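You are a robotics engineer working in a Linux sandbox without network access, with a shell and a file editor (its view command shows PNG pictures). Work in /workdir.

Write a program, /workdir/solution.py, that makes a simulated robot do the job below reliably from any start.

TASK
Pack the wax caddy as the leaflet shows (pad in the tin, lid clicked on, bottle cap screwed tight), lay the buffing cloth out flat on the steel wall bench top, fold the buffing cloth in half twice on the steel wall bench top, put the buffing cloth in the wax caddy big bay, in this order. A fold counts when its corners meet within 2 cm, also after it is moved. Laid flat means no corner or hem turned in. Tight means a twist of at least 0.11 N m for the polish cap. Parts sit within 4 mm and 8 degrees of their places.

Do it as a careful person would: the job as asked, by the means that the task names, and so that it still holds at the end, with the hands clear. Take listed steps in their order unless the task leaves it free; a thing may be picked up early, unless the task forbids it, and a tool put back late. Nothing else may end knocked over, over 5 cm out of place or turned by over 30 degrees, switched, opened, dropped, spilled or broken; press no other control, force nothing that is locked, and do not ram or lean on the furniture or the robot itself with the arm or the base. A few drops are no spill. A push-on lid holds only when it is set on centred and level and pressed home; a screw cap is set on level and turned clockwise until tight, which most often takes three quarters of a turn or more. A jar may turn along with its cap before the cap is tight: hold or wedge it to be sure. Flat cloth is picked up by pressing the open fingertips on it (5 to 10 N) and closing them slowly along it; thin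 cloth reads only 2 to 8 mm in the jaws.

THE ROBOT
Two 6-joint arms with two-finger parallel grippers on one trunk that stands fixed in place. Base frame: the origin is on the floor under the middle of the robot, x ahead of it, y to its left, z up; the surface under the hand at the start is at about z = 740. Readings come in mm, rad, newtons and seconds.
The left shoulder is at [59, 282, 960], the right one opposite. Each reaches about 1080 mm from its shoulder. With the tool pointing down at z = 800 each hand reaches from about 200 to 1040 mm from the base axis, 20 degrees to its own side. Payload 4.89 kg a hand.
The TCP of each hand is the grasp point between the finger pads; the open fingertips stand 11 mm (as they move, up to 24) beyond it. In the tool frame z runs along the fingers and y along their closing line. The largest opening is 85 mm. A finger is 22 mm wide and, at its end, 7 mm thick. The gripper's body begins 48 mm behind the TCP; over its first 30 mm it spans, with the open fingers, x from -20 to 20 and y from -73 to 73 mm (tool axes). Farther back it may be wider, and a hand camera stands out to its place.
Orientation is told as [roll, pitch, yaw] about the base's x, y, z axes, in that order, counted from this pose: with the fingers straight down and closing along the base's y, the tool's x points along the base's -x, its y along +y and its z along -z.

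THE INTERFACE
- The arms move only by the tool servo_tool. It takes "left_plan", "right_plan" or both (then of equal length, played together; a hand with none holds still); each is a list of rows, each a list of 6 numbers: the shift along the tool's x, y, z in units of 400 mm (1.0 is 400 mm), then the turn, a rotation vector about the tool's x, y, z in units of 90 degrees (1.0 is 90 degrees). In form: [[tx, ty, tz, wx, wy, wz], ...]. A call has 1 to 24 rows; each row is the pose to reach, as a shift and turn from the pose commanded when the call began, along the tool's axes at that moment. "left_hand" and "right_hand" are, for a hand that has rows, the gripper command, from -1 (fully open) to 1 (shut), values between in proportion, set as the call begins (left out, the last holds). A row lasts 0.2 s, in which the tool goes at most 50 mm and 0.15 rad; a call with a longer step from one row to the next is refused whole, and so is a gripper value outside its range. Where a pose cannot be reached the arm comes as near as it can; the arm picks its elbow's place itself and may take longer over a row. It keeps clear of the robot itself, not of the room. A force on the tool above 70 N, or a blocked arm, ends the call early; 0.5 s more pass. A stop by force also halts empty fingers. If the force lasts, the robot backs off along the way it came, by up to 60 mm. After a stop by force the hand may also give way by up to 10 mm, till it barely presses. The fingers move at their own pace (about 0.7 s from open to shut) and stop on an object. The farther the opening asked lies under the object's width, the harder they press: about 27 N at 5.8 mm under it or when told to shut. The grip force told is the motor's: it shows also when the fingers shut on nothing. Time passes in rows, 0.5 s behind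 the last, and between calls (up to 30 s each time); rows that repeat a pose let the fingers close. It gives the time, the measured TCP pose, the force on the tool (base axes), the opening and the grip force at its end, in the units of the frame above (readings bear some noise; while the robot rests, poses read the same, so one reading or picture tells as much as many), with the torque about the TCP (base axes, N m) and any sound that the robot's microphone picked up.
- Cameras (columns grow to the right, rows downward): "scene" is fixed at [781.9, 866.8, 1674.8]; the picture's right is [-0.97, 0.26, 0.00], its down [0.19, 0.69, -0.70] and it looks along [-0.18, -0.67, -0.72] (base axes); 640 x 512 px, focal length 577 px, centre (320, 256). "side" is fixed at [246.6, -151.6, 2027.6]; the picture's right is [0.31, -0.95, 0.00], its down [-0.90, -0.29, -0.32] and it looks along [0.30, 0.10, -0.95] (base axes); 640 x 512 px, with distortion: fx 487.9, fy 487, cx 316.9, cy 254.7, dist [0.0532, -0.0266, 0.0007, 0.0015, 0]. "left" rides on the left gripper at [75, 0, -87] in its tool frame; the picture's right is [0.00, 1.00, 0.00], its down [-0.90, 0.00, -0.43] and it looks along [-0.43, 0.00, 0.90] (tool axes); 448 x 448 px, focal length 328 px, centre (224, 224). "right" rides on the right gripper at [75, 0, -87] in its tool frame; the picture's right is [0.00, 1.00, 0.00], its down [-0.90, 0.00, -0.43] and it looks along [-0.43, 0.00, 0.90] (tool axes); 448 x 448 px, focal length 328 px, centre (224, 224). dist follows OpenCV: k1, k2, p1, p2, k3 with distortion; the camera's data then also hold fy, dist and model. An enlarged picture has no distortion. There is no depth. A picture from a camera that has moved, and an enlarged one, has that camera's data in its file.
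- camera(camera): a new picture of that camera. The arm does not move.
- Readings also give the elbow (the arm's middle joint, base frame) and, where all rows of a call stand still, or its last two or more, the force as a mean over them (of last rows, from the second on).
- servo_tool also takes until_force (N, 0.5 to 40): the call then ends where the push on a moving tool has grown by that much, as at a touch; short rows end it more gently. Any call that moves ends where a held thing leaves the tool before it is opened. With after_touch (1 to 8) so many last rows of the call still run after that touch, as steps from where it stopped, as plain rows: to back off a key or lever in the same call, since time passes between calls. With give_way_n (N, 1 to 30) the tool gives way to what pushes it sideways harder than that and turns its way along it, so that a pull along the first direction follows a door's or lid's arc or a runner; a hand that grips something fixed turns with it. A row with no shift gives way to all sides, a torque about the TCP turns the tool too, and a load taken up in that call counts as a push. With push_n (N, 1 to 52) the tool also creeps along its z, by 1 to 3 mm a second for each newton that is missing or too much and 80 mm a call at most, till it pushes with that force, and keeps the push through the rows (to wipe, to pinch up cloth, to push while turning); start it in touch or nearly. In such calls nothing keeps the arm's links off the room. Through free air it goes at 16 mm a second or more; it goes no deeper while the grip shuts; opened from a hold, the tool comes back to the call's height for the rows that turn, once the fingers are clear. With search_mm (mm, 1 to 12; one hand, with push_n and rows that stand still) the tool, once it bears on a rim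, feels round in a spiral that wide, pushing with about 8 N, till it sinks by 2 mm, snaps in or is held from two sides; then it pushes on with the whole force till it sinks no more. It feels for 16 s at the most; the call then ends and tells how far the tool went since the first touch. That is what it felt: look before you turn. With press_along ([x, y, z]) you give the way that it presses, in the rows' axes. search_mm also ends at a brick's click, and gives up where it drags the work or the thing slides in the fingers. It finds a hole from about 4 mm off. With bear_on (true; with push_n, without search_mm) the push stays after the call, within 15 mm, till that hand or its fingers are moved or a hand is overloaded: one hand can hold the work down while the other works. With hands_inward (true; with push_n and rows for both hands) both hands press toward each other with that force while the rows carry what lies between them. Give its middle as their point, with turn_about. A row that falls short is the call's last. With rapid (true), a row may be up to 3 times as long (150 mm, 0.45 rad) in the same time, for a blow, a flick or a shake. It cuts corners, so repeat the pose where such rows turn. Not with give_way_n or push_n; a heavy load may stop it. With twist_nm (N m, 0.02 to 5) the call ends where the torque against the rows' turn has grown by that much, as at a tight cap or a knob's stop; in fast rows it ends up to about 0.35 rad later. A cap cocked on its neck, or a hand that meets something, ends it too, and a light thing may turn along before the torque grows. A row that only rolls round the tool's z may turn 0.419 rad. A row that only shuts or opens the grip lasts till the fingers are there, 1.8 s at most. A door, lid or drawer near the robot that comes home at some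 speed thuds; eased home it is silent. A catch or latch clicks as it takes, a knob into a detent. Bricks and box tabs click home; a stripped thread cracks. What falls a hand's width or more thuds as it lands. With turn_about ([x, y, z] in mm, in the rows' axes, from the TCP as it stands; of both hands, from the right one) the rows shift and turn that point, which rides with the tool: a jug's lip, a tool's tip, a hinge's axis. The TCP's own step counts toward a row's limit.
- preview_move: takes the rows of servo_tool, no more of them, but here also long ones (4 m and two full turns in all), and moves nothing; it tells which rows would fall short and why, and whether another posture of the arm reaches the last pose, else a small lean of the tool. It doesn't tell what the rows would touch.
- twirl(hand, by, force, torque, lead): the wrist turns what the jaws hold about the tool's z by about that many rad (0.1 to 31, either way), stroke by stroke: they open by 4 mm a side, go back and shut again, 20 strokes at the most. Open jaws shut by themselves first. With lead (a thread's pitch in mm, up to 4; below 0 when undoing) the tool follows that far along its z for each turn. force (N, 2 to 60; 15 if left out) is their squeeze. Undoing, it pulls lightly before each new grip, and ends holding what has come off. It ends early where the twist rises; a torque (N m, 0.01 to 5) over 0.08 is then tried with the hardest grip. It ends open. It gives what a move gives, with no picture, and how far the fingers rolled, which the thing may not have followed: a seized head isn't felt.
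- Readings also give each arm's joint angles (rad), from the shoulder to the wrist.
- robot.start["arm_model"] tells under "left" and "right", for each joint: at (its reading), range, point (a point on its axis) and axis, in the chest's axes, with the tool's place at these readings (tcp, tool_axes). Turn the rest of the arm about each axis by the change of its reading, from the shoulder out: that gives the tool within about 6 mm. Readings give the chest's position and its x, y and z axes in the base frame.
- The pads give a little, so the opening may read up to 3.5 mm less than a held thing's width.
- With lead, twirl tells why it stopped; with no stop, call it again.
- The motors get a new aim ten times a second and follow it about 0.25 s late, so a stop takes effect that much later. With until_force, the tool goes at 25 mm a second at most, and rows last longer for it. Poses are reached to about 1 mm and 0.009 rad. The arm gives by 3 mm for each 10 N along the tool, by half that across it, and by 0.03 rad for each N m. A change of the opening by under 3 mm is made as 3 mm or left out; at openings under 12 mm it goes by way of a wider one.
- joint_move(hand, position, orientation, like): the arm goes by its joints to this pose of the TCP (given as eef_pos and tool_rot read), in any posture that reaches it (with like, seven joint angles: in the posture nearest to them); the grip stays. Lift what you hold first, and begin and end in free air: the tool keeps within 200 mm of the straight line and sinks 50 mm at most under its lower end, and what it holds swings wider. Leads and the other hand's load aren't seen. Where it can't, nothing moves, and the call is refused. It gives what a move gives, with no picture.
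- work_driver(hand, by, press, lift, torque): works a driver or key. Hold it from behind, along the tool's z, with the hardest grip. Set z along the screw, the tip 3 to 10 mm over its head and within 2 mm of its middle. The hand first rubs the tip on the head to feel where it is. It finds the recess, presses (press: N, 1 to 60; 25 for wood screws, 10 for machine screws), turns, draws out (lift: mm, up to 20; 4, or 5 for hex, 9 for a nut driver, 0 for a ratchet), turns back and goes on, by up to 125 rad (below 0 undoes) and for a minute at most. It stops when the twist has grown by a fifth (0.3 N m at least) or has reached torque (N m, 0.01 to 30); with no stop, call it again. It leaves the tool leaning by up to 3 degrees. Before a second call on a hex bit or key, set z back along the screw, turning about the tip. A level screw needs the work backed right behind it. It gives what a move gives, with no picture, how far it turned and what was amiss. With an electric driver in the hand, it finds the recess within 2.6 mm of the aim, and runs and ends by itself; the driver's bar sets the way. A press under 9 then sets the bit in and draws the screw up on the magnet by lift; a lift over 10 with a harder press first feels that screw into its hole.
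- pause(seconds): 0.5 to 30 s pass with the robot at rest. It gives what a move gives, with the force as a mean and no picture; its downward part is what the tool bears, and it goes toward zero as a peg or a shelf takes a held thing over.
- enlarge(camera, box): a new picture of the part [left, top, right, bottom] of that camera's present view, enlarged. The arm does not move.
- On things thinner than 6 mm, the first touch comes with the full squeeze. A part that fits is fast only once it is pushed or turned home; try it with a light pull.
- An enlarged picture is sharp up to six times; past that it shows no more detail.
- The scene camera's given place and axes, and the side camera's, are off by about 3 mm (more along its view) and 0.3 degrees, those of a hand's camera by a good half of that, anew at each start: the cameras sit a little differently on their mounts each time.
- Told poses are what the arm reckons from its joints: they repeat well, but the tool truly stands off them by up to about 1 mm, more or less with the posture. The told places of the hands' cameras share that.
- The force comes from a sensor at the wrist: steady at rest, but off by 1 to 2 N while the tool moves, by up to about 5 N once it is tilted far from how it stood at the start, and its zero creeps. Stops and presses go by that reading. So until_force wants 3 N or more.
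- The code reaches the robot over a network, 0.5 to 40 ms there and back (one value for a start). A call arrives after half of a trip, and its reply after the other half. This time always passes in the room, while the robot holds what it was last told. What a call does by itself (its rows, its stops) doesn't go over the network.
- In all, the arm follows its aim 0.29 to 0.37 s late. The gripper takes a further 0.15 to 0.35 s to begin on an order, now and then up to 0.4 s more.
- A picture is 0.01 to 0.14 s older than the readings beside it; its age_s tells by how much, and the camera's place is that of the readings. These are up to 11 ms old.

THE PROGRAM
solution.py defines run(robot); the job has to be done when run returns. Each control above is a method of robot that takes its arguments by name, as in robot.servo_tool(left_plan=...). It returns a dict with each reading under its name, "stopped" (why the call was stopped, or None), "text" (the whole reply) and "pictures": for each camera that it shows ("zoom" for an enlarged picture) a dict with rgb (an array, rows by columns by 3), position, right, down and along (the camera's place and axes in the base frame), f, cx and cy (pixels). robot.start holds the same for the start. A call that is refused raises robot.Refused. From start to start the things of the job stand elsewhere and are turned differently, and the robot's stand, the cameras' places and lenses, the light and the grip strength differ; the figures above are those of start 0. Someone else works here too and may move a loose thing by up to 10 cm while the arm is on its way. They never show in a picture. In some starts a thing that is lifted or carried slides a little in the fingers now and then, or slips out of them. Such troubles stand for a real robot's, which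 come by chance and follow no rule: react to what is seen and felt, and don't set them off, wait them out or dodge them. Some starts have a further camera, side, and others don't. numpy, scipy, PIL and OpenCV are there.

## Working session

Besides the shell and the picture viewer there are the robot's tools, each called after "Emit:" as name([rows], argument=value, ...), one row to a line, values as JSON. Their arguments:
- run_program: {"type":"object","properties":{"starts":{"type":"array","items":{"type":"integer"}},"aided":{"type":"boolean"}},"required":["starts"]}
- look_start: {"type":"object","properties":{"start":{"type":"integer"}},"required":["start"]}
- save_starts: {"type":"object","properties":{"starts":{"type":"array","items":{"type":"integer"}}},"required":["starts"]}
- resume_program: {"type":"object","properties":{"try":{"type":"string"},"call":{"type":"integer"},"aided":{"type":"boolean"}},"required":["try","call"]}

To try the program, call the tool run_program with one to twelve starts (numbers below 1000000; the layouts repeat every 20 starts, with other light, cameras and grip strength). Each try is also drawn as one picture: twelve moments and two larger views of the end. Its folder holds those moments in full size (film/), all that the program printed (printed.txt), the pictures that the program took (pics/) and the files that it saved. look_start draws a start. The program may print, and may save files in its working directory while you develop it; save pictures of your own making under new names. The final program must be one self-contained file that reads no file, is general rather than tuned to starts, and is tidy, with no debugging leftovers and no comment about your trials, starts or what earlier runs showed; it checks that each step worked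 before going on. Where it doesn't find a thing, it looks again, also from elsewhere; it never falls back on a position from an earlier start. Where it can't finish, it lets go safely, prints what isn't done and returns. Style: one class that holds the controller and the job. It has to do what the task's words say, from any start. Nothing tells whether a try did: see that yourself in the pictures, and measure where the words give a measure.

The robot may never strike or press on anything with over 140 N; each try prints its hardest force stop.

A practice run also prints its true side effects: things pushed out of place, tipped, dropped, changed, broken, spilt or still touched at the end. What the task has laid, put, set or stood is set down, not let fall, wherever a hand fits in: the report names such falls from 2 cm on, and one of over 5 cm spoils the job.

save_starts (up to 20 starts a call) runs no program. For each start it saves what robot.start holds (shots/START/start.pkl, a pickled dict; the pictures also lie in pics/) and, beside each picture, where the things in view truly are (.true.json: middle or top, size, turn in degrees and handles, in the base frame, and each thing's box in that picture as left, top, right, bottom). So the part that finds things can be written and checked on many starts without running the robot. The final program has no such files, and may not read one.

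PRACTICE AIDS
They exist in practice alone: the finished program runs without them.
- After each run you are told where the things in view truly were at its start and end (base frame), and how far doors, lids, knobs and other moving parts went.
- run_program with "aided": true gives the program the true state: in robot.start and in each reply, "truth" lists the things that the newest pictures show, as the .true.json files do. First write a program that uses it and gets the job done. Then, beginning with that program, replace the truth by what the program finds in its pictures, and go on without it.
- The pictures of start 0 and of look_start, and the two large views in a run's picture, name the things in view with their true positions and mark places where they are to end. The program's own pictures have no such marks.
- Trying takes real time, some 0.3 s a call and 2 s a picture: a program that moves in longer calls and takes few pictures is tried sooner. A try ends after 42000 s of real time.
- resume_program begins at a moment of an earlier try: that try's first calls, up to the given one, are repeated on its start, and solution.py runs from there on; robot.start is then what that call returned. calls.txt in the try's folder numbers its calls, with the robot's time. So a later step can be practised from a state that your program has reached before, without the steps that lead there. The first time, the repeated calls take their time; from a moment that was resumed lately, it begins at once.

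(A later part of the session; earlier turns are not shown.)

```bash
cd /workdir && for k in 106 108 112 113 114 115 116 117 118 119 132 138; do grep -E '!STOP|SHORT' runs/057_start$k/log.txt | cut -c1-230 | sed "s/^/$k /" | head -8; done
```

```text
106 [ 205  60.0]   !STOP ['sweep', 'run', '<module>']  ["right hand out of reach, approached as far as the arm can: row 1 (row 1: the arm would meet the robot's body; short by 10.0 mm and 0.0 rad)"]
106 [ 244  72.0]   !STOP ['fly', 'sweep', 'run', '<module>']  ["left hand out of reach, approached as far as the arm can: row 6 (row 6: the arm would meet the robot's body; short by 43.0 mm and 0.0 rad)"]
106 [ 248  72.9]   !STOP ['sweep', 'run', '<module>']  ["left hand out of reach, approached as far as the arm can: row 1 (row 1: the arm would meet the robot's body; short by 19.0 mm and 0.0 rad)"]
106 [ 351 103.8]   !STOP ['fly', 'sweep', 'run', '<module>']  ["left hand out of reach, approached as far as the arm can: row 5 (row 5: the arm would meet the robot's body; short by 35.0 mm and 0.0 rad)"]
106 [ 356 104.7]   !STOP ['sweep', 'run', '<module>']  ["left hand out of reach, approached as far as the arm can: row 1 (row 1: the arm would meet the robot's body; short by 17.0 mm and 0.0 rad)"]
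106 [ 371 109.4]   !STOP ['sweep', 'run', '<module>']  ["left hand out of reach, approached as far as the arm can: row 1 (row 1: the arm would meet the robot's body; short by 21.0 mm and 0.0 rad)"]
106 [ 400 118.9]   !STOP ['sweep', 'run', '<module>']  ["left hand out of reach, approached as far as the arm can: row 1 (row 1: the arm would meet the robot's body; short by 23.0 mm and 0.0 rad)"]
108 [ 180  52.3]   !STOP ['fly', 'sweep', 'run', '<module>']  ["left hand out of reach, approached as far as the arm can: row 9 (row 9: the arm would meet the robot's body; short by 22.0 mm and 0.0 rad)"]
108 [ 182  53.1]   !STOP ['sweep', 'run', '<module>']  ["left hand out of reach, approached as far as the arm can: row 1 (row 1: the arm would meet the robot's body; short by 18.0 mm and 0.0 rad)"]
113 [2852 390.9]   !STOP ['uncurl', 'flatten', 'run']  ["right hand out of reach, approached as far as the arm can: row 1 (row 1: the arm would meet the robot's body; short by 4.0 mm and 0.0 rad)"]
113 [2859 391.7]   !STOP ['fly', 'travel', 'park', 'uncurl']  ["right hand out of reach, approached as far as the arm can: row 1 (row 1: the arm would meet the robot's body; short by 81.0 mm and 0.0 rad)"]
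113 [2865 392.5]   !STOP ['fly', 'travel', 'park', 'uncurl']  ["right hand out of reach, approached as far as the arm can: row 1 (row 1: the arm would meet the robot's body; short by 82.0 mm and 0.0 rad)"]
113 [2901 397.5]   !STOP ['fly', 'travel', 'park', 'look_from']  ["right hand out of reach, approached as far as the arm can: row 1 (row 1: the arm would meet the robot's body; short by 82.0 mm and 0.0 rad)"]
113 [2903 398.4]   !STOP ['fly', 'travel', 'park', 'look_from']  ["right hand out of reach, approached as far as the arm can: row 1 (row 1: the arm would meet the robot's body; short by 82.0 mm and 0.0 rad)"]
113 [2927 407.3]   !STOP ['fly', 'travel', 'park', 'uncurl']  ["right hand out of reach, approached as far as the arm can: row 1 (row 1: the arm would meet the robot's body; short by 81.0 mm and 0.0 rad)"]
113 [2930 408.1]   !STOP ['fly', 'travel', 'park', 'uncurl']  ["right hand out of reach, approached as far as the arm can: row 1 (row 1: the arm would meet the robot's body; short by 81.0 mm and 0.0 rad)"]
113 [3004 419.5]   !STOP ['fly', 'uncurl', 'flatten', 'run']  ["right hand out of reach, approached as far as the arm can: row 1 (row 1: the arm would meet the robot's body; short by 46.0 mm and 0.0 rad)"]
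114 [ 168  47.5]   !STOP ['fly', 'sweep', 'run', '<module>']  ["right hand out of reach, approached as far as the arm can: row 10 (row 10: the arm would meet the robot's body; short by 7.0 mm and 0.0 rad)"]
114 [ 171  48.4]   !STOP ['sweep', 'run', '<module>']  ["right hand out of reach, approached as far as the arm can: row 1 (row 1: the arm would meet the robot's body; short by 18.0 mm and 0.0 rad)"]
114 [ 242  69.9]   !STOP ['fly', 'sweep', 'run', '<module>']  ["left hand out of reach, approached as far as the arm can: row 7 (row 7: the arm would meet the robot's body; short by 42.0 mm and 0.0 rad)"]
114 [ 247  70.8]   !STOP ['sweep', 'run', '<module>']  ["left hand out of reach, approached as far as the arm can: row 1 (row 1: the arm would meet the robot's body; short by 17.0 mm and 0.0 rad)"]
115 [ 179  54.0]   !STOP ['stand', 'sweep', 'run', '<module>', '_run_code'] stopped in row 1 (left hand): the force on the tool passed its limit at 70 N (the readings are from after the stop); the commanded pose is now the measured on
115 [2503 400.1]   SHORT left 5 0.01 [475.7 155.8 766.6  -0.8   0.   -0. ] None
115 [2503 400.1]   SHORT right 5 0.02 [553.2 142.2 782.3   0.   -0.4   1.5] None
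115 [2517 401.6]   SHORT left 5 0.01 [453.7 156.6 766.6  -0.8   0.   -0. ] None
115 [2517 401.6]   SHORT right 6 0.02 [553.3 144.8 777.2   0.   -0.3   1.5] None
116 [ 191  58.9]   !STOP ['fly', 'sweep', 'run', '<module>']  ["left hand out of reach, approached as far as the arm can: row 7 (row 7: the arm would meet the robot's body; short by 33.0 mm and 0.0 rad)"]
116 [ 193  59.7]   !STOP ['sweep', 'run', '<module>']  ["left hand out of reach, approached as far as the arm can: row 1 (row 1: the arm would meet the robot's body; short by 15.0 mm and 0.0 rad)"]
116 [ 313  93.0]   !STOP ['fly', 'sweep', 'run', '<module>']  ["left hand out of reach, approached as far as the arm can: row 8 (row 8: the arm would meet the robot's body; short by 45.0 mm and 0.0 rad)"]
116 [ 316  93.8]   !STOP ['sweep', 'run', '<module>']  ["left hand out of reach, approached as far as the arm can: row 1 (row 1: the arm would meet the robot's body; short by 19.0 mm and 0.0 rad)"]
116 [ 331  98.2]   !STOP ['sweep', 'run', '<module>']  ["left hand out of reach, approached as far as the arm can: row 1 (row 1: the arm would meet the robot's body; short by 6.0 mm and 0.0 rad)"]
116 [ 359 107.7]   !STOP ['sweep', 'run', '<module>']  ["left hand out of reach, approached as far as the arm can: row 1 (row 1: the arm would meet the robot's body; short by 6.0 mm and 0.0 rad)"]
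116 [ 388 117.6]   !STOP ['sweep', 'run', '<module>']  ["left hand out of reach, approached as far as the arm can: row 1 (row 1: the arm would meet the robot's body; short by 8.0 mm and 0.0 rad)"]
116 [ 397 120.8]   !STOP ['fly', 'sweep', 'run', '<module>']  ["left hand out of reach, approached as far as the arm can: row 3 (row 3: the arm would meet the robot's body; short by 35.0 mm and 0.0 rad)"]
117 [  81  22.1]   !STOP ['sweep', 'run', '<module>']  ["left hand out of reach, approached as far as the arm can: row 2 (row 2: the arm would meet the robot's body; short by 5.0 mm and 0.0 rad)"]
117 [ 242  70.8]   !STOP ['fly', 'sweep', 'run', '<module>']  ["left hand out of reach, approached as far as the arm can: row 9 (row 9: the arm would meet the robot's body; short by 46.0 mm and 0.0 rad)"]
117 [ 245  71.7]   !STOP ['sweep', 'run', '<module>']  ["left hand out of reach, approached as far as the arm can: row 1 (row 1: the arm would meet the robot's body; short by 19.0 mm and 0.0 rad)"]
118 [ 191  55.6]   !STOP ['fly', 'sweep', 'run', '<module>']  ["right hand out of reach, approached as far as the arm can: row 9 (row 9: the arm would meet the robot's body; short by 33.0 mm and 0.0 rad)"]
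118 [ 195  56.5]   !STOP ['sweep', 'run', '<module>']  ["right hand out of reach, approached as far as the arm can: row 1 (row 1: the arm would meet the robot's body; short by 15.0 mm and 0.0 rad)"]
118 [ 237  69.7]   !STOP ['fly', 'sweep', 'run', '<module>']  ["left hand out of reach, approached as far as the arm can: row 10 (row 10: the arm would meet the robot's body; short by 33.0 mm and 0.0 rad)"]
118 [ 241  70.6]   !STOP ['sweep', 'run', '<module>']  ["left hand out of reach, approached as far as the arm can: row 1 (row 1: the arm would meet the robot's body; short by 17.0 mm and 0.0 rad)"]
118 [ 254  75.1]   !STOP ['sweep', 'run', '<module>']  ["left hand out of reach, approached as far as the arm can: row 1 (row 1: the arm would meet the robot's body; short by 6.0 mm and 0.0 rad)"]
118 [ 281  84.3]   !STOP ['sweep', 'run', '<module>']  ["left hand out of reach, approached as far as the arm can: row 1 (row 1: the arm would meet the robot's body; short by 8.0 mm and 0.0 rad)"]
118 [ 311  94.1]   !STOP ['sweep', 'run', '<module>']  ["left hand out of reach, approached as far as the arm can: row 1 (row 1: the arm would meet the robot's body; short by 5.0 mm and 0.0 rad)"]
118 [ 320  97.3]   !STOP ['fly', 'sweep', 'run', '<module>']  ["left hand out of reach, approached as far as the arm can: row 3 (row 3: the arm would meet the robot's body; short by 43.0 mm and 0.0 rad)"]
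119 [  78  21.4]   !STOP ['sweep', 'run', '<module>']  ["left hand out of reach, approached as far as the arm can: row 2 (row 2: the arm would meet the robot's body; short by 4.0 mm and 0.0 rad)"]
119 [ 194  55.3]   !STOP ['fly', 'sweep', 'run', '<module>']  ["right hand out of reach, approached as far as the arm can: row 10 (row 10: the arm would meet the robot's body; short by 12.0 mm and 0.0 rad)"]
119 [ 197  56.1]   !STOP ['sweep', 'run', '<module>']  ["right hand out of reach, approached as far as the arm can: row 1 (row 1: the arm would meet the robot's body; short by 13.0 mm and 0.0 rad)"]
119 [ 238  68.7]   !STOP ['fly', 'sweep', 'run', '<module>']  ["left hand out of reach, approached as far as the arm can: row 10 (row 10: the arm would meet the robot's body; short by 48.0 mm and 0.0 rad)"]
119 [ 241  69.5]   !STOP ['sweep', 'run', '<module>']  ["left hand out of reach, approached as far as the arm can: row 1 (row 1: the arm would meet the robot's body; short by 20.0 mm and 0.0 rad)"]
132 [2105 289.0]   !STOP ['fly', 'travel', 'park', 'look_from'] stopped in row 6 (left hand): the force on the tool passed its limit at 100 N (the readings are from after the stop); the commanded pose is now the measured one ['stops s
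138 [ 185  54.5]   !STOP ['fly', 'sweep', 'run', '<module>']  ["right hand out of reach, approached as far as the arm can: row 9 (row 9: the arm would meet the robot's body; short by 34.0 mm and 0.0 rad)"]
138 [ 188  55.4]   !STOP ['sweep', 'run', '<module>']  ["right hand out of reach, approached as far as the arm can: row 1 (row 1: the arm would meet the robot's body; short by 17.0 mm and 0.0 rad)"]
138 [ 227  68.1]   !STOP ['fly', 'sweep', 'run', '<module>']  ["left hand out of reach, approached as far as the arm can: row 10 (row 10: the arm would meet the robot's body; short by 35.0 mm and 0.0 rad)"]
138 [ 230  68.9]   !STOP ['sweep', 'run', '<module>']  ["left hand out of reach, approached as far as the arm can: row 1 (row 1: the arm would meet the robot's body; short by 16.0 mm and 0.0 rad)"]
138 [ 246  73.7]   !STOP ['sweep', 'run', '<module>']  ["left hand out of reach, approached as far as the arm can: row 1 (row 1: the arm would meet the robot's body; short by 5.0 mm and 0.0 rad)"]
138 [ 274  83.1]   !STOP ['sweep', 'run', '<module>']  ["left hand out of reach, approached as far as the arm can: row 1 (row 1: the arm would meet the robot's body; short by 6.0 mm and 0.0 rad)"]
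138 [ 303  93.1]   !STOP ['sweep', 'run', '<module>']  ["left hand out of reach, approached as far as the arm can: row 1 (row 1: the arm would meet the robot's body; short by 6.0 mm and 0.0 rad)"]
138 [ 313  96.5]   !STOP ['fly', 'sweep', 'run', '<module>']  ["left hand out of reach, approached as far as the arm can: row 3 (row 3: the arm would meet the robot's body; short by 43.0 mm and 0.0 rad)"]
```

```bash
cd /workdir; ls; ls src; wc -l src/*; cat mk.sh
```

```text
__pycache__
chain.py
cv1.py
ear.py
exp.py
exps
fl.py
lay.py
lg.py
lr.py
m1.png
m2.png
m3.png
mk.sh
mock.py
mock2.py
mock3.py
montage.py
off.py
pics
runs
sf.py
shots
show_truth.py
solution.py
src
st.py
st2.py
start0
t_corner.py
t_fit.py
t_fit2.py
t_flat.py
t_flat2.py
t_survey.py
tf.py
tools.py
v
variants.txt
vg.py
vh.py
vs.py
00_head.py
10_motion.py
20_camera.py
30_scene.py
40_pack.py
50_outline.py
60_cloth.py
70_fold.py
90_main.py
dev.py
   62 src/00_head.py
  192 src/10_motion.py
   81 src/20_camera.py
  157 src/30_scene.py
  286 src/40_pack.py
  142 src/50_outline.py
  316 src/60_cloth.py
  165 src/70_fold.py
   29 src/90_main.py
   84 src/dev.py
 1514 total
#!/bin/bash
cd /workdir
if [ -n "$1" ]; then cat src/[0-8]*.py src/dev.py $1 > solution.py; else cat src/[0-9]*.py | grep -v '# dev$' > solution.py; fi
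python3 -m py_compile solution.py && date
```

```bash
cd /workdir; cat src/00_head.py src/10_motion.py
```

```text
from collections import namedtuple

import cv2
import numpy as np
from scipy import ndimage
from scipy.optimize import least_squares
from scipy.spatial.transform import Rotation

HANDS = ("left", "right")
OTHER = {"left": "right", "right": "left"}
SIDE = {"left": 1, "right": -1}
ARM_BASE = {"left": np.array([60.0, 420.0]), "right": np.array([60.0, -420.0])}
PARKED = {"left": (400.0, 540.0), "right": (400.0, -390.0)}
SHOULDER = 960.0
REACH = 800.0
DOWN = np.diag([-1.0, 1.0, -1.0])
LENS = np.array([75.0, 0.0, -87.0])
TABLE = 740.0
QUARTER = np.pi / 2

# bite: how high over its foot the fingertips take a part. well, mouth, seat: where it goes,
# the height at which its foot enters and the height at which it rests. yaw: of the hand there.
Part = namedtuple("Part", "width height bite well mouth seat yaw")
PARTS = {
    "tin": Part(56, 38, 21, "big well", 760, 744, 0.8),
    "pad": Part(44, 16, 6.5, "big well", 782, 778, 0.8),
    "lid": Part(58, 24, 8, "big well", 782, 775.5, 0.8),
    "bottle": Part(38, 89, 40, "middle well", 760, 744, -QUARTER),
    "cap": Part(25, 17, 4, "middle well", 833, 827, 2.55),
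    "brush": Part(27, 76, 32, "small well", 760, 744, -QUARTER),
}
# What a thing shows from above: a circle's radius, the colour in it, and its depth under the top.
CIRCLES = {
    "tin": (26, "yellow", 0), "pad": (21.7, "orange", 0), "filled tin": (26, "orange", 0), "lid": (28.5, "dark", 0),
    "bottle": (18.6, "white", 19), "cap": (12.3, "green", 0), "brush": (12.7, "dark", 6),
    "big well": (29, "bluish", 0), "middle well": (20.2, "bluish", 0), "small well": (14.2, "bluish", 0),
}
# Places in the caddy, from its middle, along its long side and to the left of that.
CADDY = {"big well": (110, 67), "middle well": (110, -10.5), "small well": (110, -75), "bay": (-39, 0)}

EDGE = 401.0  # from the middle of the bay to the near edge of the bench

CLOTH = 297.0
DIAGONALS = np.array([[1, 1], [-1, 1], [-1, -1], [1, -1]]) / np.sqrt(2)
PINCH = 36.0
# The jaws read less than the first with one ply of cloth in them, and more than the second with four.
TWO_PLIES = (2.15, 3.35)
# How far a hand leans when it lays a hem down, and when it runs a finger under one.
STEEP, SLANT = 0.87, 0.8
INSET = 22.5  # from the open corner to the left fingertips that hold the hem for the second fold
ROUNDS = 30
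# A point of the cloth's outline. legs: the ways along the outline from it, anticlockwise and clockwise.
Corner = namedtuple("Corner", "xy legs inward index doubt")
# One of the four tips of the nearly flat cloth. xy: where it belongs. flaw: how far it falls short or stands up.
Tip = namedtuple("Tip", "xy blunt flaw")
# Where a hand can pinch the outline. onward: the way along it toward the other hand.
Hold = namedtuple("Hold", "xy onward doubt at_corner")


class Unfinished(Exception):
    """A step could not be done."""


class WaxKitJob:
    """Controller and job. A pose is [x, y, z, roll, pitch, yaw] in the base frame (mm, rad)."""

    def __init__(self, robot):
        self.robot = robot
        self.state = dict(robot.start)
        self.loose = {}
        self.packed = []
        self.caddy = {}
        self.leaflet = None
        self.cloth = None
        self.work = None
        self.rounds = 0
        self.lays = 0
        self.hung = False
        self.lens_error = {hand: np.zeros(2) for hand in HANDS}

    # ------------------------------------------------------------------ readings

    def note(self, reply):
        self.state.update(reply)
        return reply

    def pose(self, hand):
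        """The measured pose, its yaw counted within the range of the last joint."""
        roll, pitch, yaw = self.state[hand + "_tool_rot"]
        joints = self.state[hand + "_joint angles"]
        roughly = SIDE[hand] * (joints[-1] - joints[0])
        return np.array([*self.state[hand + "_eef_pos"], roll, pitch, roughly + self.wrap(yaw - roughly)])

    def fingertips(self, hand):
        pose = self.pose(hand)
        return pose[:3] + self.tip(0) * self.axes(pose)[:, 2]

    def force(self, hand):
        return np.array(self.state[hand + "_contact_force"])

    def opening(self, hand):
        return self.state[hand + "_opening"]

    # ------------------------------------------------------------------ geometry

    @staticmethod
    def wrap(angle, period=2 * np.pi):
        return (angle + period / 2) % period - period / 2

    @staticmethod
    def unit(vector):
        return np.asarray(vector, float) / max(np.linalg.norm(vector), 1e-9)

    @staticmethod
    def turned(vectors, angle):
        return np.asarray(vectors, float) @ [[np.cos(angle), np.sin(angle)], [-np.sin(angle), np.cos(angle)]]

    @staticmethod
    def bearing(vector):
        return np.arctan2(vector[1], vector[0])

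    @staticmethod
    def axes(pose):
        return Rotation.from_euler("xyz", pose[3:]).as_matrix() @ DOWN

    @staticmethod
    def at(xy, z, yaw):
        return np.array([xy[0], xy[1], z, 0.0, 0.0, yaw])

    @staticmethod
    def tip(opening):
        """How far the fingertips stand beyond the TCP at this opening."""
        return 24.3 - 57.15 + np.sqrt(57.15 ** 2 - (opening / 2 - 6) ** 2)

    @staticmethod
    def heading(hand, xy):
        """The yaw at which the last joint is in the middle of its range when the hand is at xy."""
        ray = np.asarray(xy[:2]) - ARM_BASE[hand]
        return np.arctan2(ray[1], ray[0]) + SIDE[hand] * np.arcsin(min(1.0, 134 / np.linalg.norm(ray)))

    @staticmethod
    def stretch(hand, xy):
        return np.linalg.norm(np.asarray(xy[:2]) - ARM_BASE[hand])

    def span(self, hand, pose):
        """How far the end of the forearm is from the shoulder in this pose; the straight arm spans 817 mm."""
        fingers = self.axes(pose)[:, 2]
        wrist = pose[:3] - 242 * fingers
        across = np.array([*self.turned([0, 1], self.heading(hand, wrist)), 0])
        arm = wrist - 100 * self.unit(np.cross(fingers, across)) - [*ARM_BASE[hand], SHOULDER]
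        return np.linalg.norm(arm - (arm @ across) * across)

    def reachable(self, hand, pose):
        """The pose, drawn toward the arm's base if it lies too far out."""
        pose = np.array(pose, float)
        while self.span(hand, pose) > 800:
            pose[:2] += 3 * self.unit(ARM_BASE[hand] - pose[:2])
        return pose

    # -------------------------------------------------------------------- motion

    def play(self, tracks, grips=None, slips=3, **options):
        """Runs equally long lists of poses, one for each hand that moves; goes on after so many slips from a hand."""
        for hand, width in (grips or {}).items():
            options[hand + "_hand"] = float(np.clip(1 - width / 42.5, -1, 1))
        done, total = 0, len(next(iter(tracks.values())))
        while True:
            starts = {hand: self.pose(hand) for hand in tracks}
            count = min(24, total - done)
            while count > 1 and any(abs(t[done + count - 1][5] - starts[h][5]) > 3.0 for h, t in tracks.items()):
                count -= 1
            for hand, track in tracks.items():
                back = self.axes(starts[hand]).T
                options[hand + "_plan"] = [
                    [*map(float, back @ (pose[:3] - starts[hand][:3]) / 400),
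                     *map(float, Rotation.from_matrix(back @ self.axes(pose)).as_rotvec() / QUARTER)]
                    for pose in track[done:done + count]]
            reply = self.note(self.robot.servo_tool(**options))
            if slips and "left the tool" in (reply["stopped"] or ""):
                self.say("slip stop")  # dev
                slips -= 1
                done += int(np.argmin(sum(np.linalg.norm((np.array(track[done:done + count]) - self.pose(hand))[:, :3], axis=1)
                                          for hand, track in tracks.items())))
            elif done + count == total or reply["stopped"]:
                return reply
            else:
                done += count
            tracks = self.bridged(tracks, done, options.get("rapid", False))
            total = len(next(iter(tracks.values())))

    def bridged(self, tracks, done, rapid):
        """The tracks with rows added where a hand lags too far behind its next row."""
        rows = self.between({h: self.pose(h) for h in tracks}, {h: t[done] for h, t in tracks.items()},
                            140 if rapid else 48, 0.42 if rapid else 0.14)
        return {hand: track[:done] + rows[hand] + track[done + 1:] for hand, track in tracks.items()}

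    @staticmethod
    def between(starts, ends, step, turn):
        count = max(max(np.linalg.norm((ends[h] - starts[h])[:3]) / step,
                        np.linalg.norm((ends[h] - starts[h])[3:]) / turn) for h in starts)
        count = max(1, int(np.ceil(count)))
        return {h: list(np.linspace(starts[h], ends[h], count + 1)[1:]) for h in starts}

    def follow(self, paths, step=45.0, turn=0.14, hold=0, grips=None, **options):
        """Moves one or both hands through their waypoints in straight lines."""
        tracks = {hand: [] for hand in paths}
        last = {hand: self.pose(hand) for hand in paths}
        for index in range(max(map(len, paths.values()))):
            ends = {hand: self.reachable(hand, path[min(index, len(path) - 1)]) for hand, path in paths.items()}
            for hand, rows in self.between(last, ends, step, turn).items():
                tracks[hand] += rows
            last = ends
        return self.play({h: t + [t[-1]] * hold for h, t in tracks.items()}, grips, **options)

    def move(self, hand, *poses, grip=None, **options):
        return self.follow({hand: poses}, grips=None if grip is None else {hand: grip}, **options)

    def fly(self, paths, grips=None):
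        """A brisk move of empty hands through free air."""
        return self.follow(paths, step=90.0, turn=0.36, hold=1, grips=grips, rapid=True)

    def stand(self, grips, rows=1, **options):
        """Sets the grip of hands that stand still."""
        return self.play({hand: [self.pose(hand)] * rows for hand in grips}, grips, **options)

    def raised(self, hand, z):
        pose = self.pose(hand)
        pose[2] = max(pose[2], z)
        return pose

    def detour(self, hand, goal, z):
        """Waypoints up to height z, round the leaflet and on to the goal."""
        start = self.raised(hand, z)
        over = np.array([*goal[:2], max(z, goal[2]), *goal[3:]])
        way = [start, over, goal]
        if self.leaflet is not None and abs(start[1] - goal[1]) > 30:
            front, (right, left) = self.leaflet[:, 0].min() - 75, self.leaflet[:, 1]
            if min(start[1], goal[1]) < left + 100 and max(start[1], goal[1]) > right - 100:
                way[1:1] = [np.array([min(pose[0], front), *pose[1:]]) for pose in (start, over)]
        kept = [self.pose(hand)]
        for pose in way[:-1]:
            if min(np.abs(pose - other).max() for other in (kept[-1], goal)) > 3:
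                kept.append(pose)
        return kept[1:] + [goal]

    def travel(self, hand, goal, grip=None):
        """Takes an empty hand over everything that stands on the bench."""
        self.fly({hand: self.detour(hand, goal, 890)}, None if grip is None else {hand: grip})

    def park(self, hand):
        goal = self.at(PARKED[hand], 1040, 0.0)
        for _ in range(2):
            if np.linalg.norm((self.pose(hand) - goal)[:3]) > 20:
                self.travel(hand, goal)
```

```bash
cd /workdir; cat src/20_camera.py src/30_scene.py
```

```text
    # ------------------------------------------------------------------- cameras

    def picture(self, hand, around=None, half=None):
        """A hand camera's whole view, the open fingers blanked; or half (mm) each side of a point, enlarged."""
        if around is None:
            pic = self.note(self.robot.camera(camera=hand))["pictures"][hand]
            image = pic["rgb"].astype(np.float32)
            image[262:, :125] = image[262:, 325:] = image[425:] = np.nan
            return {**pic, "image": image}
        pose = self.pose(hand)
        axes = self.axes(pose)
        lens = {"position": pose[:3] + axes @ LENS, "right": axes[:, 1], "down": axes @ [-0.902, 0, -0.431],
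                "along": axes @ [-0.431, 0, 0.902], "f": 328, "cx": 224, "cy": 224}
        size = np.clip(half * 328 / ((np.asarray(around) - lens["position"]) @ lens["along"]), 38, 223)
        middle = np.clip(self.project(lens, around), size, 448 - size)
        box = [int(round(edge)) for edge in (*(middle - size), *(middle + size))]
        pic = self.note(self.robot.enlarge(camera=hand, box=box))["pictures"]["zoom"]
        return {**pic, "image": pic["rgb"].astype(np.float32)}

    def eye(self, xy, height, offset=(0, 0), yaw=0.0):
        """The pose in which the camera, so high over the bench and so far aside, sees xy clear of the fingers."""
        pose = np.array([0, 0, 0, -np.arctan2(offset[1], height), 0.235 + np.arctan2(offset[0], height), yaw])
        pose[:3] = [*(xy + self.turned(offset, yaw)), TABLE + height] - self.axes(pose) @ LENS
        return pose

    def vantage(self, hand, xy, height, offset=(0, 0)):
        """Like eye, but from as much nearer to the arm's base as its reach needs."""
        while self.span(hand, self.eye(xy, height, offset)) > 790 and np.linalg.norm(offset) < 400:
            offset = offset + 10 * self.unit(ARM_BASE[hand] - xy - offset)
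        return self.eye(xy, height, offset)

    def overhead(self, xy, z, yaw):
        """The upright pose in which the camera stands over a point of the level z."""
        return self.at(xy + self.turned([LENS[0] - 10, 0], yaw), z + 190 + LENS[2], yaw)

    @staticmethod
    def project(pic, points):
        """Pixel coordinates (column, row) of points of the base frame."""
        ray = np.asarray(points, float) - pic["position"]
        depth = np.maximum(ray @ pic["along"], 1e-3)
        return np.stack([pic["cx"] + pic["f"] * (ray @ pic["right"]) / depth,
                         pic["cy"] + pic["f"] * (ray @ pic["down"]) / depth], -1) - 0.5

    @staticmethod
    def grid(low, high, pitch):
        return np.moveaxis(np.mgrid[low[0]:high[0]:pitch, low[1]:high[1]:pitch], 0, -1)

    def sample(self, pic, points, z):
        """The colours at these points of the level z; NaN where the picture does not show them."""
        pixels = self.project(pic, np.concatenate([points, np.full((*points.shape[:-1], 1), z)], -1))
        return cv2.remap(pic["image"], pixels.astype(np.float32), None, cv2.INTER_LINEAR, borderValue=[np.nan] * 3)

    @staticmethod
    def tint(colours, name):
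        """How clearly colours are of this kind: 0.5 is the border, 0 and 1 are sure."""
        red, green, blue = np.moveaxis(colours, -1, 0)
        top = np.maximum(np.maximum(red, green), blue) + 10
        excess = {
            "yellow": lambda: np.minimum(np.minimum(red, green) - blue - 0.18 * top, green - 0.7 * red) / top,
            "orange": lambda: np.minimum(red - blue - 0.45 * top, 0.75 * red - green) / top,
            "green": lambda: (green - np.maximum(red, blue)) / top - 0.08,
            "blue": lambda: np.minimum(blue - red - 0.2 * top, green - red) / top,
            "purple": lambda: (np.minimum(red, blue) - green) * 3 / (red + green + blue + 30) - 0.17,
            "bluish": lambda: (blue - red) / top + 0.02,
            "dark": lambda: np.minimum((150 - top) / 400, np.minimum(red - green, red - blue) / top + 0.15),
            "white": lambda: np.minimum((top - 125) / 400, np.minimum(red, blue) / top - 0.54),
        }[name]()
        return np.clip(0.5 + 5 * excess, 0, 1)

    @staticmethod
    def mean_seen(layers, fewest=1):
        """The mean over the views that show a point; 0 where too few of them do."""
        seen = np.isfinite(layers).sum(0)
        return np.nansum(layers, 0) / np.maximum(seen, 1) * (seen >= fewest)

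    @staticmethod
    def outline(mask):
        """The border of the largest patch of a mask, as array indices."""
        borders = cv2.findContours(mask.astype(np.uint8), cv2.RETR_EXTERNAL, cv2.CHAIN_APPROX_NONE)[0]
        return max(borders, key=cv2.contourArea)[:, 0, ::-1] if borders else np.zeros((0, 2), int)

    # ------------------------------------------------- finding the parts and the caddy

    @staticmethod
    def roundness(colours, radius):
        """For each point of a plan, how much of the circle round it (radius in cells) is an edge."""
        shade = cv2.GaussianBlur(np.log(colours + 25), (0, 0), 0.8)
        along_x, along_y = np.gradient(shade, axis=(0, 1))
        strength = (along_x ** 2 + along_y ** 2).sum(-1) + 0.004
        fields = [(along_x ** 2 - along_y ** 2).sum(-1) / strength, 2 * (along_x * along_y).sum(-1) / strength]
        x, y = np.mgrid[-int(radius + 4):int(radius + 4) + 1, -int(radius + 4):int(radius + 4) + 1]
        ring = np.exp(-(np.hypot(x, y) - radius) ** 2 / 2)
        kernels = [ring * wave(2 * np.arctan2(y, x)) / ring.sum() for wave in (np.cos, np.sin)]
        return sum(cv2.filter2D(np.nan_to_num(field), -1, kernel) for field, kernel in zip(fields, kernels))

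    def likeness(self, pic, name, points, z, pitch):
        """For each point, how well the circle of this thing, seen at height z, fits there."""
        radius, colour = CIRCLES[name][:2]
        colours = self.sample(pic, points, z)
        size = 2 * int(0.55 * radius / pitch) + 1
        inside = cv2.blur(np.nan_to_num(self.tint(colours, colour)), (size, size))
        hidden = cv2.blur(np.isnan(colours[..., 0]).astype(np.float32), (2 * size, 2 * size)) > 0.12
        return np.where(hidden, np.nan, self.roundness(colours, radius / pitch) * inside)

    def find_part(self, views, name, low, high):
        """Where several views agree that the part stands, or None."""
        points = self.grid(low, high, 1.8)
        z = TABLE + PARTS[name].height - CIRCLES[name][2]
        score = self.mean_seen([self.likeness(pic, name, points, z, 1.8) for pic in views], 2)
        for other, xy in self.loose.items():
            if other != name:
                score[np.linalg.norm(points - xy, axis=-1) < PARTS[other].width / 2 + 12] = 0
        back = self.turned(self.unit(self.leaflet[1] - self.leaflet[0]), -QUARTER)
        score[((points - self.leaflet[0]) @ back > 0) & (points[..., 1] < self.leaflet[1, 1] + 20)] = 0
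        self.last = score, points  # dev
        return points.reshape(-1, 2)[score.argmax()] if score.max() > (0.28 if name == "bottle" else 0.4) else None

    def find_caddy(self, views):
        points = self.grid((300, -750), (1050, 50), 2.0)
        blue = self.mean_seen([self.tint(self.sample(pic, points, 770), "blue") for pic in views])
        border = points[tuple(self.outline(cv2.blur(blue, (3, 3)) > 0.6).T)]
        if len(border) < 300:
            return False
        middle, sides, angle = cv2.minAreaRect(border.astype(np.float32))
        self.last = sides  # dev
        angle = self.wrap(np.radians(angle) + QUARTER * (sides[0] < sides[1]), np.pi)
        if np.abs(np.sort(sides) - (222, 300)).max() > 14:
            return False
        self.caddy = {name: middle + self.turned(place, angle) for name, place in CADDY.items()}
        return True

    def find_leaflet(self, views):
        """The lower edge of the leaflet: a line 420 mm long on the bench, brighter behind than before."""
        best = 0.3
        for angle in np.radians(np.arange(-16, 17, 2)):
            points = self.turned(self.grid((-230, -600), (230, 600), 3.0), angle) + (800, 0)
            steps = []
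            for pic in views:
                colours = self.sample(pic, points, TABLE + 1)
                behind, before = np.roll(colours, -2, 0), np.roll(colours, 2, 0)
                rise = np.log((behind[..., 0] + 25) / (before[..., 0] + 25))
                steps.append(np.tanh(8 * rise) * self.tint(behind, "white"))
            score = cv2.blur(self.mean_seen(steps, 2), (140, 2))[4:-4, 70:-70]
            if score.max() > best:
                best, middle = score.max(), points[4:-4, 70:-70].reshape(-1, 2)[score.argmax()]
                self.leaflet = middle + self.turned([[0, -210], [0, 210]], angle)
        self.last = best  # dev
        return best > 0.3

    def find_heap(self, views):
        points = self.grid((200, -600), (1050, 700), 2.0)
        purple = self.mean_seen([self.tint(self.sample(pic, points, TABLE + 10), "purple") for pic in views])
        border = points[tuple(self.outline(purple > 0.4).T)]
        if len(border) > 100:
            self.cloth = border
        return len(border) > 100

    def fit_circle(self, pic, name, xy, z):
        """The middle and radius of the thing's circle near xy in a close picture, or None."""
        radius = CIRCLES[name][0]
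        points = self.grid(xy - radius - 22, xy + radius + 22, 0.7)
        score = np.nan_to_num(self.likeness(pic, name, points, z, 0.7))
        score[np.linalg.norm(points - xy, axis=-1) > 16] = 0
        self.last = score.max()  # dev
        if score.max() < 0.15:
            return None
        circle = np.array([*points.reshape(-1, 2)[score.argmax()], radius])
        rays = np.stack([wave(np.linspace(0, 2 * np.pi, 120, endpoint=False)) for wave in (np.cos, np.sin)], -1)
        for band in (1.8, 1.0):
            radii = circle[2] + np.arange(-band - 0.6, band + 0.6, 0.1)
            shade = np.log(self.sample(pic, circle[:2] + rays[:, None] * radii[:, None], z) + 25)
            slope = np.linalg.norm(ndimage.gaussian_filter(shade, (0.7, 1.5, 0), (0, 1, 0)), axis=-1)[:, 6:-6]
            seen = np.isfinite(slope).all(1)
            edge = circle[:2] + rays[seen] * radii[6:-6][slope[seen].argmax(1), None]
            circle = least_squares(lambda c: np.linalg.norm(edge - c[:2], axis=1) - c[2], circle,
                                   loss="cauchy", f_scale=0.2).x
        return circle

    def centre(self, hand, name, xy, top):
        """Measures where a round thing under the hand's camera is; None if it is not there."""
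        self.note(self.robot.pause(seconds=0.5))
        z = top - CIRCLES[name][2]
        circle = self.fit_circle(self.picture(hand, [*xy, z], 52), name, xy, z)
        self.log("centre", name, xy, circle, round(float(self.last), 2), self.true_at(name))  # dev
        if circle is None:
            return None
        return circle[:2] - self.turned(self.lens_error[hand], self.pose(hand)[5])

    def calibrate(self):
        """Finds how the right camera sits: its error changes sign when the hand turns half round."""
        seen = []
        for yaw in (QUARTER, -QUARTER):
            self.travel("right", self.overhead(self.caddy["middle well"], 760, yaw))
            seen.append(self.centre("right", "middle well", self.caddy["middle well"], 760))
        if any(xy is None for xy in seen) or np.linalg.norm(seen[0] - seen[1]) > 12:
            return False
        self.lens_error["right"] += self.turned((seen[0] - seen[1]) / 2, -QUARTER)
        self.shift_caddy((seen[0] + seen[1]) / 2 - self.caddy["middle well"])
        return True

    def shift_caddy(self, shift):
        self.caddy = {name: xy + shift for name, xy in self.caddy.items()}

    def survey(self, names):
        """Looks over the whole bench with both hand cameras for the fixed things and these parts."""
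        for height in (520, 470, 580):
            self.fly({hand: self.detour(hand, self.at(PARKED[hand], 1100, 0.0), 900) for hand in HANDS},
                     dict.fromkeys(HANDS, 85))
            views = []
            for x, y in ((420, 480), (680, 480), (680, 320), (420, 320), (420, 140), (680, 140)):
                self.fly({"left": [self.eye((x, y), height, (-40, 0))],
                          "right": [self.eye((x, y - 530), height, (-40, 0))]})
                views += [self.picture(hand) for hand in HANDS]
            if self.find_caddy(views) and self.find_leaflet(views) and self.find_heap(views):
                break
        else:
            raise Unfinished("the caddy, the leaflet or the cloth was not found")
        for name in names:
            self.update_part(views, name, (230, -560), (920, 640))
        self.log("survey", self.caddy["bay"], self.leaflet.ravel(), self.loose)  # dev

    def update_part(self, views, name, low, high):
        xy = self.find_part(views, name, low, high)
        self.loose.pop(name, None)
        if xy is not None:
            self.loose[name] = xy

    def look_again(self, hand, name):
        """Looks from three sides for a part that is not where it was thought to be."""
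        self.say("look again " + name, [hand])  # dev
        xy = self.loose[name]
        views = []
        for offset in ((-170, 0), (-70, -110), (-70, 110)):
            self.travel(hand, self.eye(xy, 440, offset), 85)
            views.append(self.picture(hand))
        self.update_part(views, name, xy - 200, xy + 200)
        self.log("found", self.loose.get(name), self.T.get(TRUE[name]))  # dev
```

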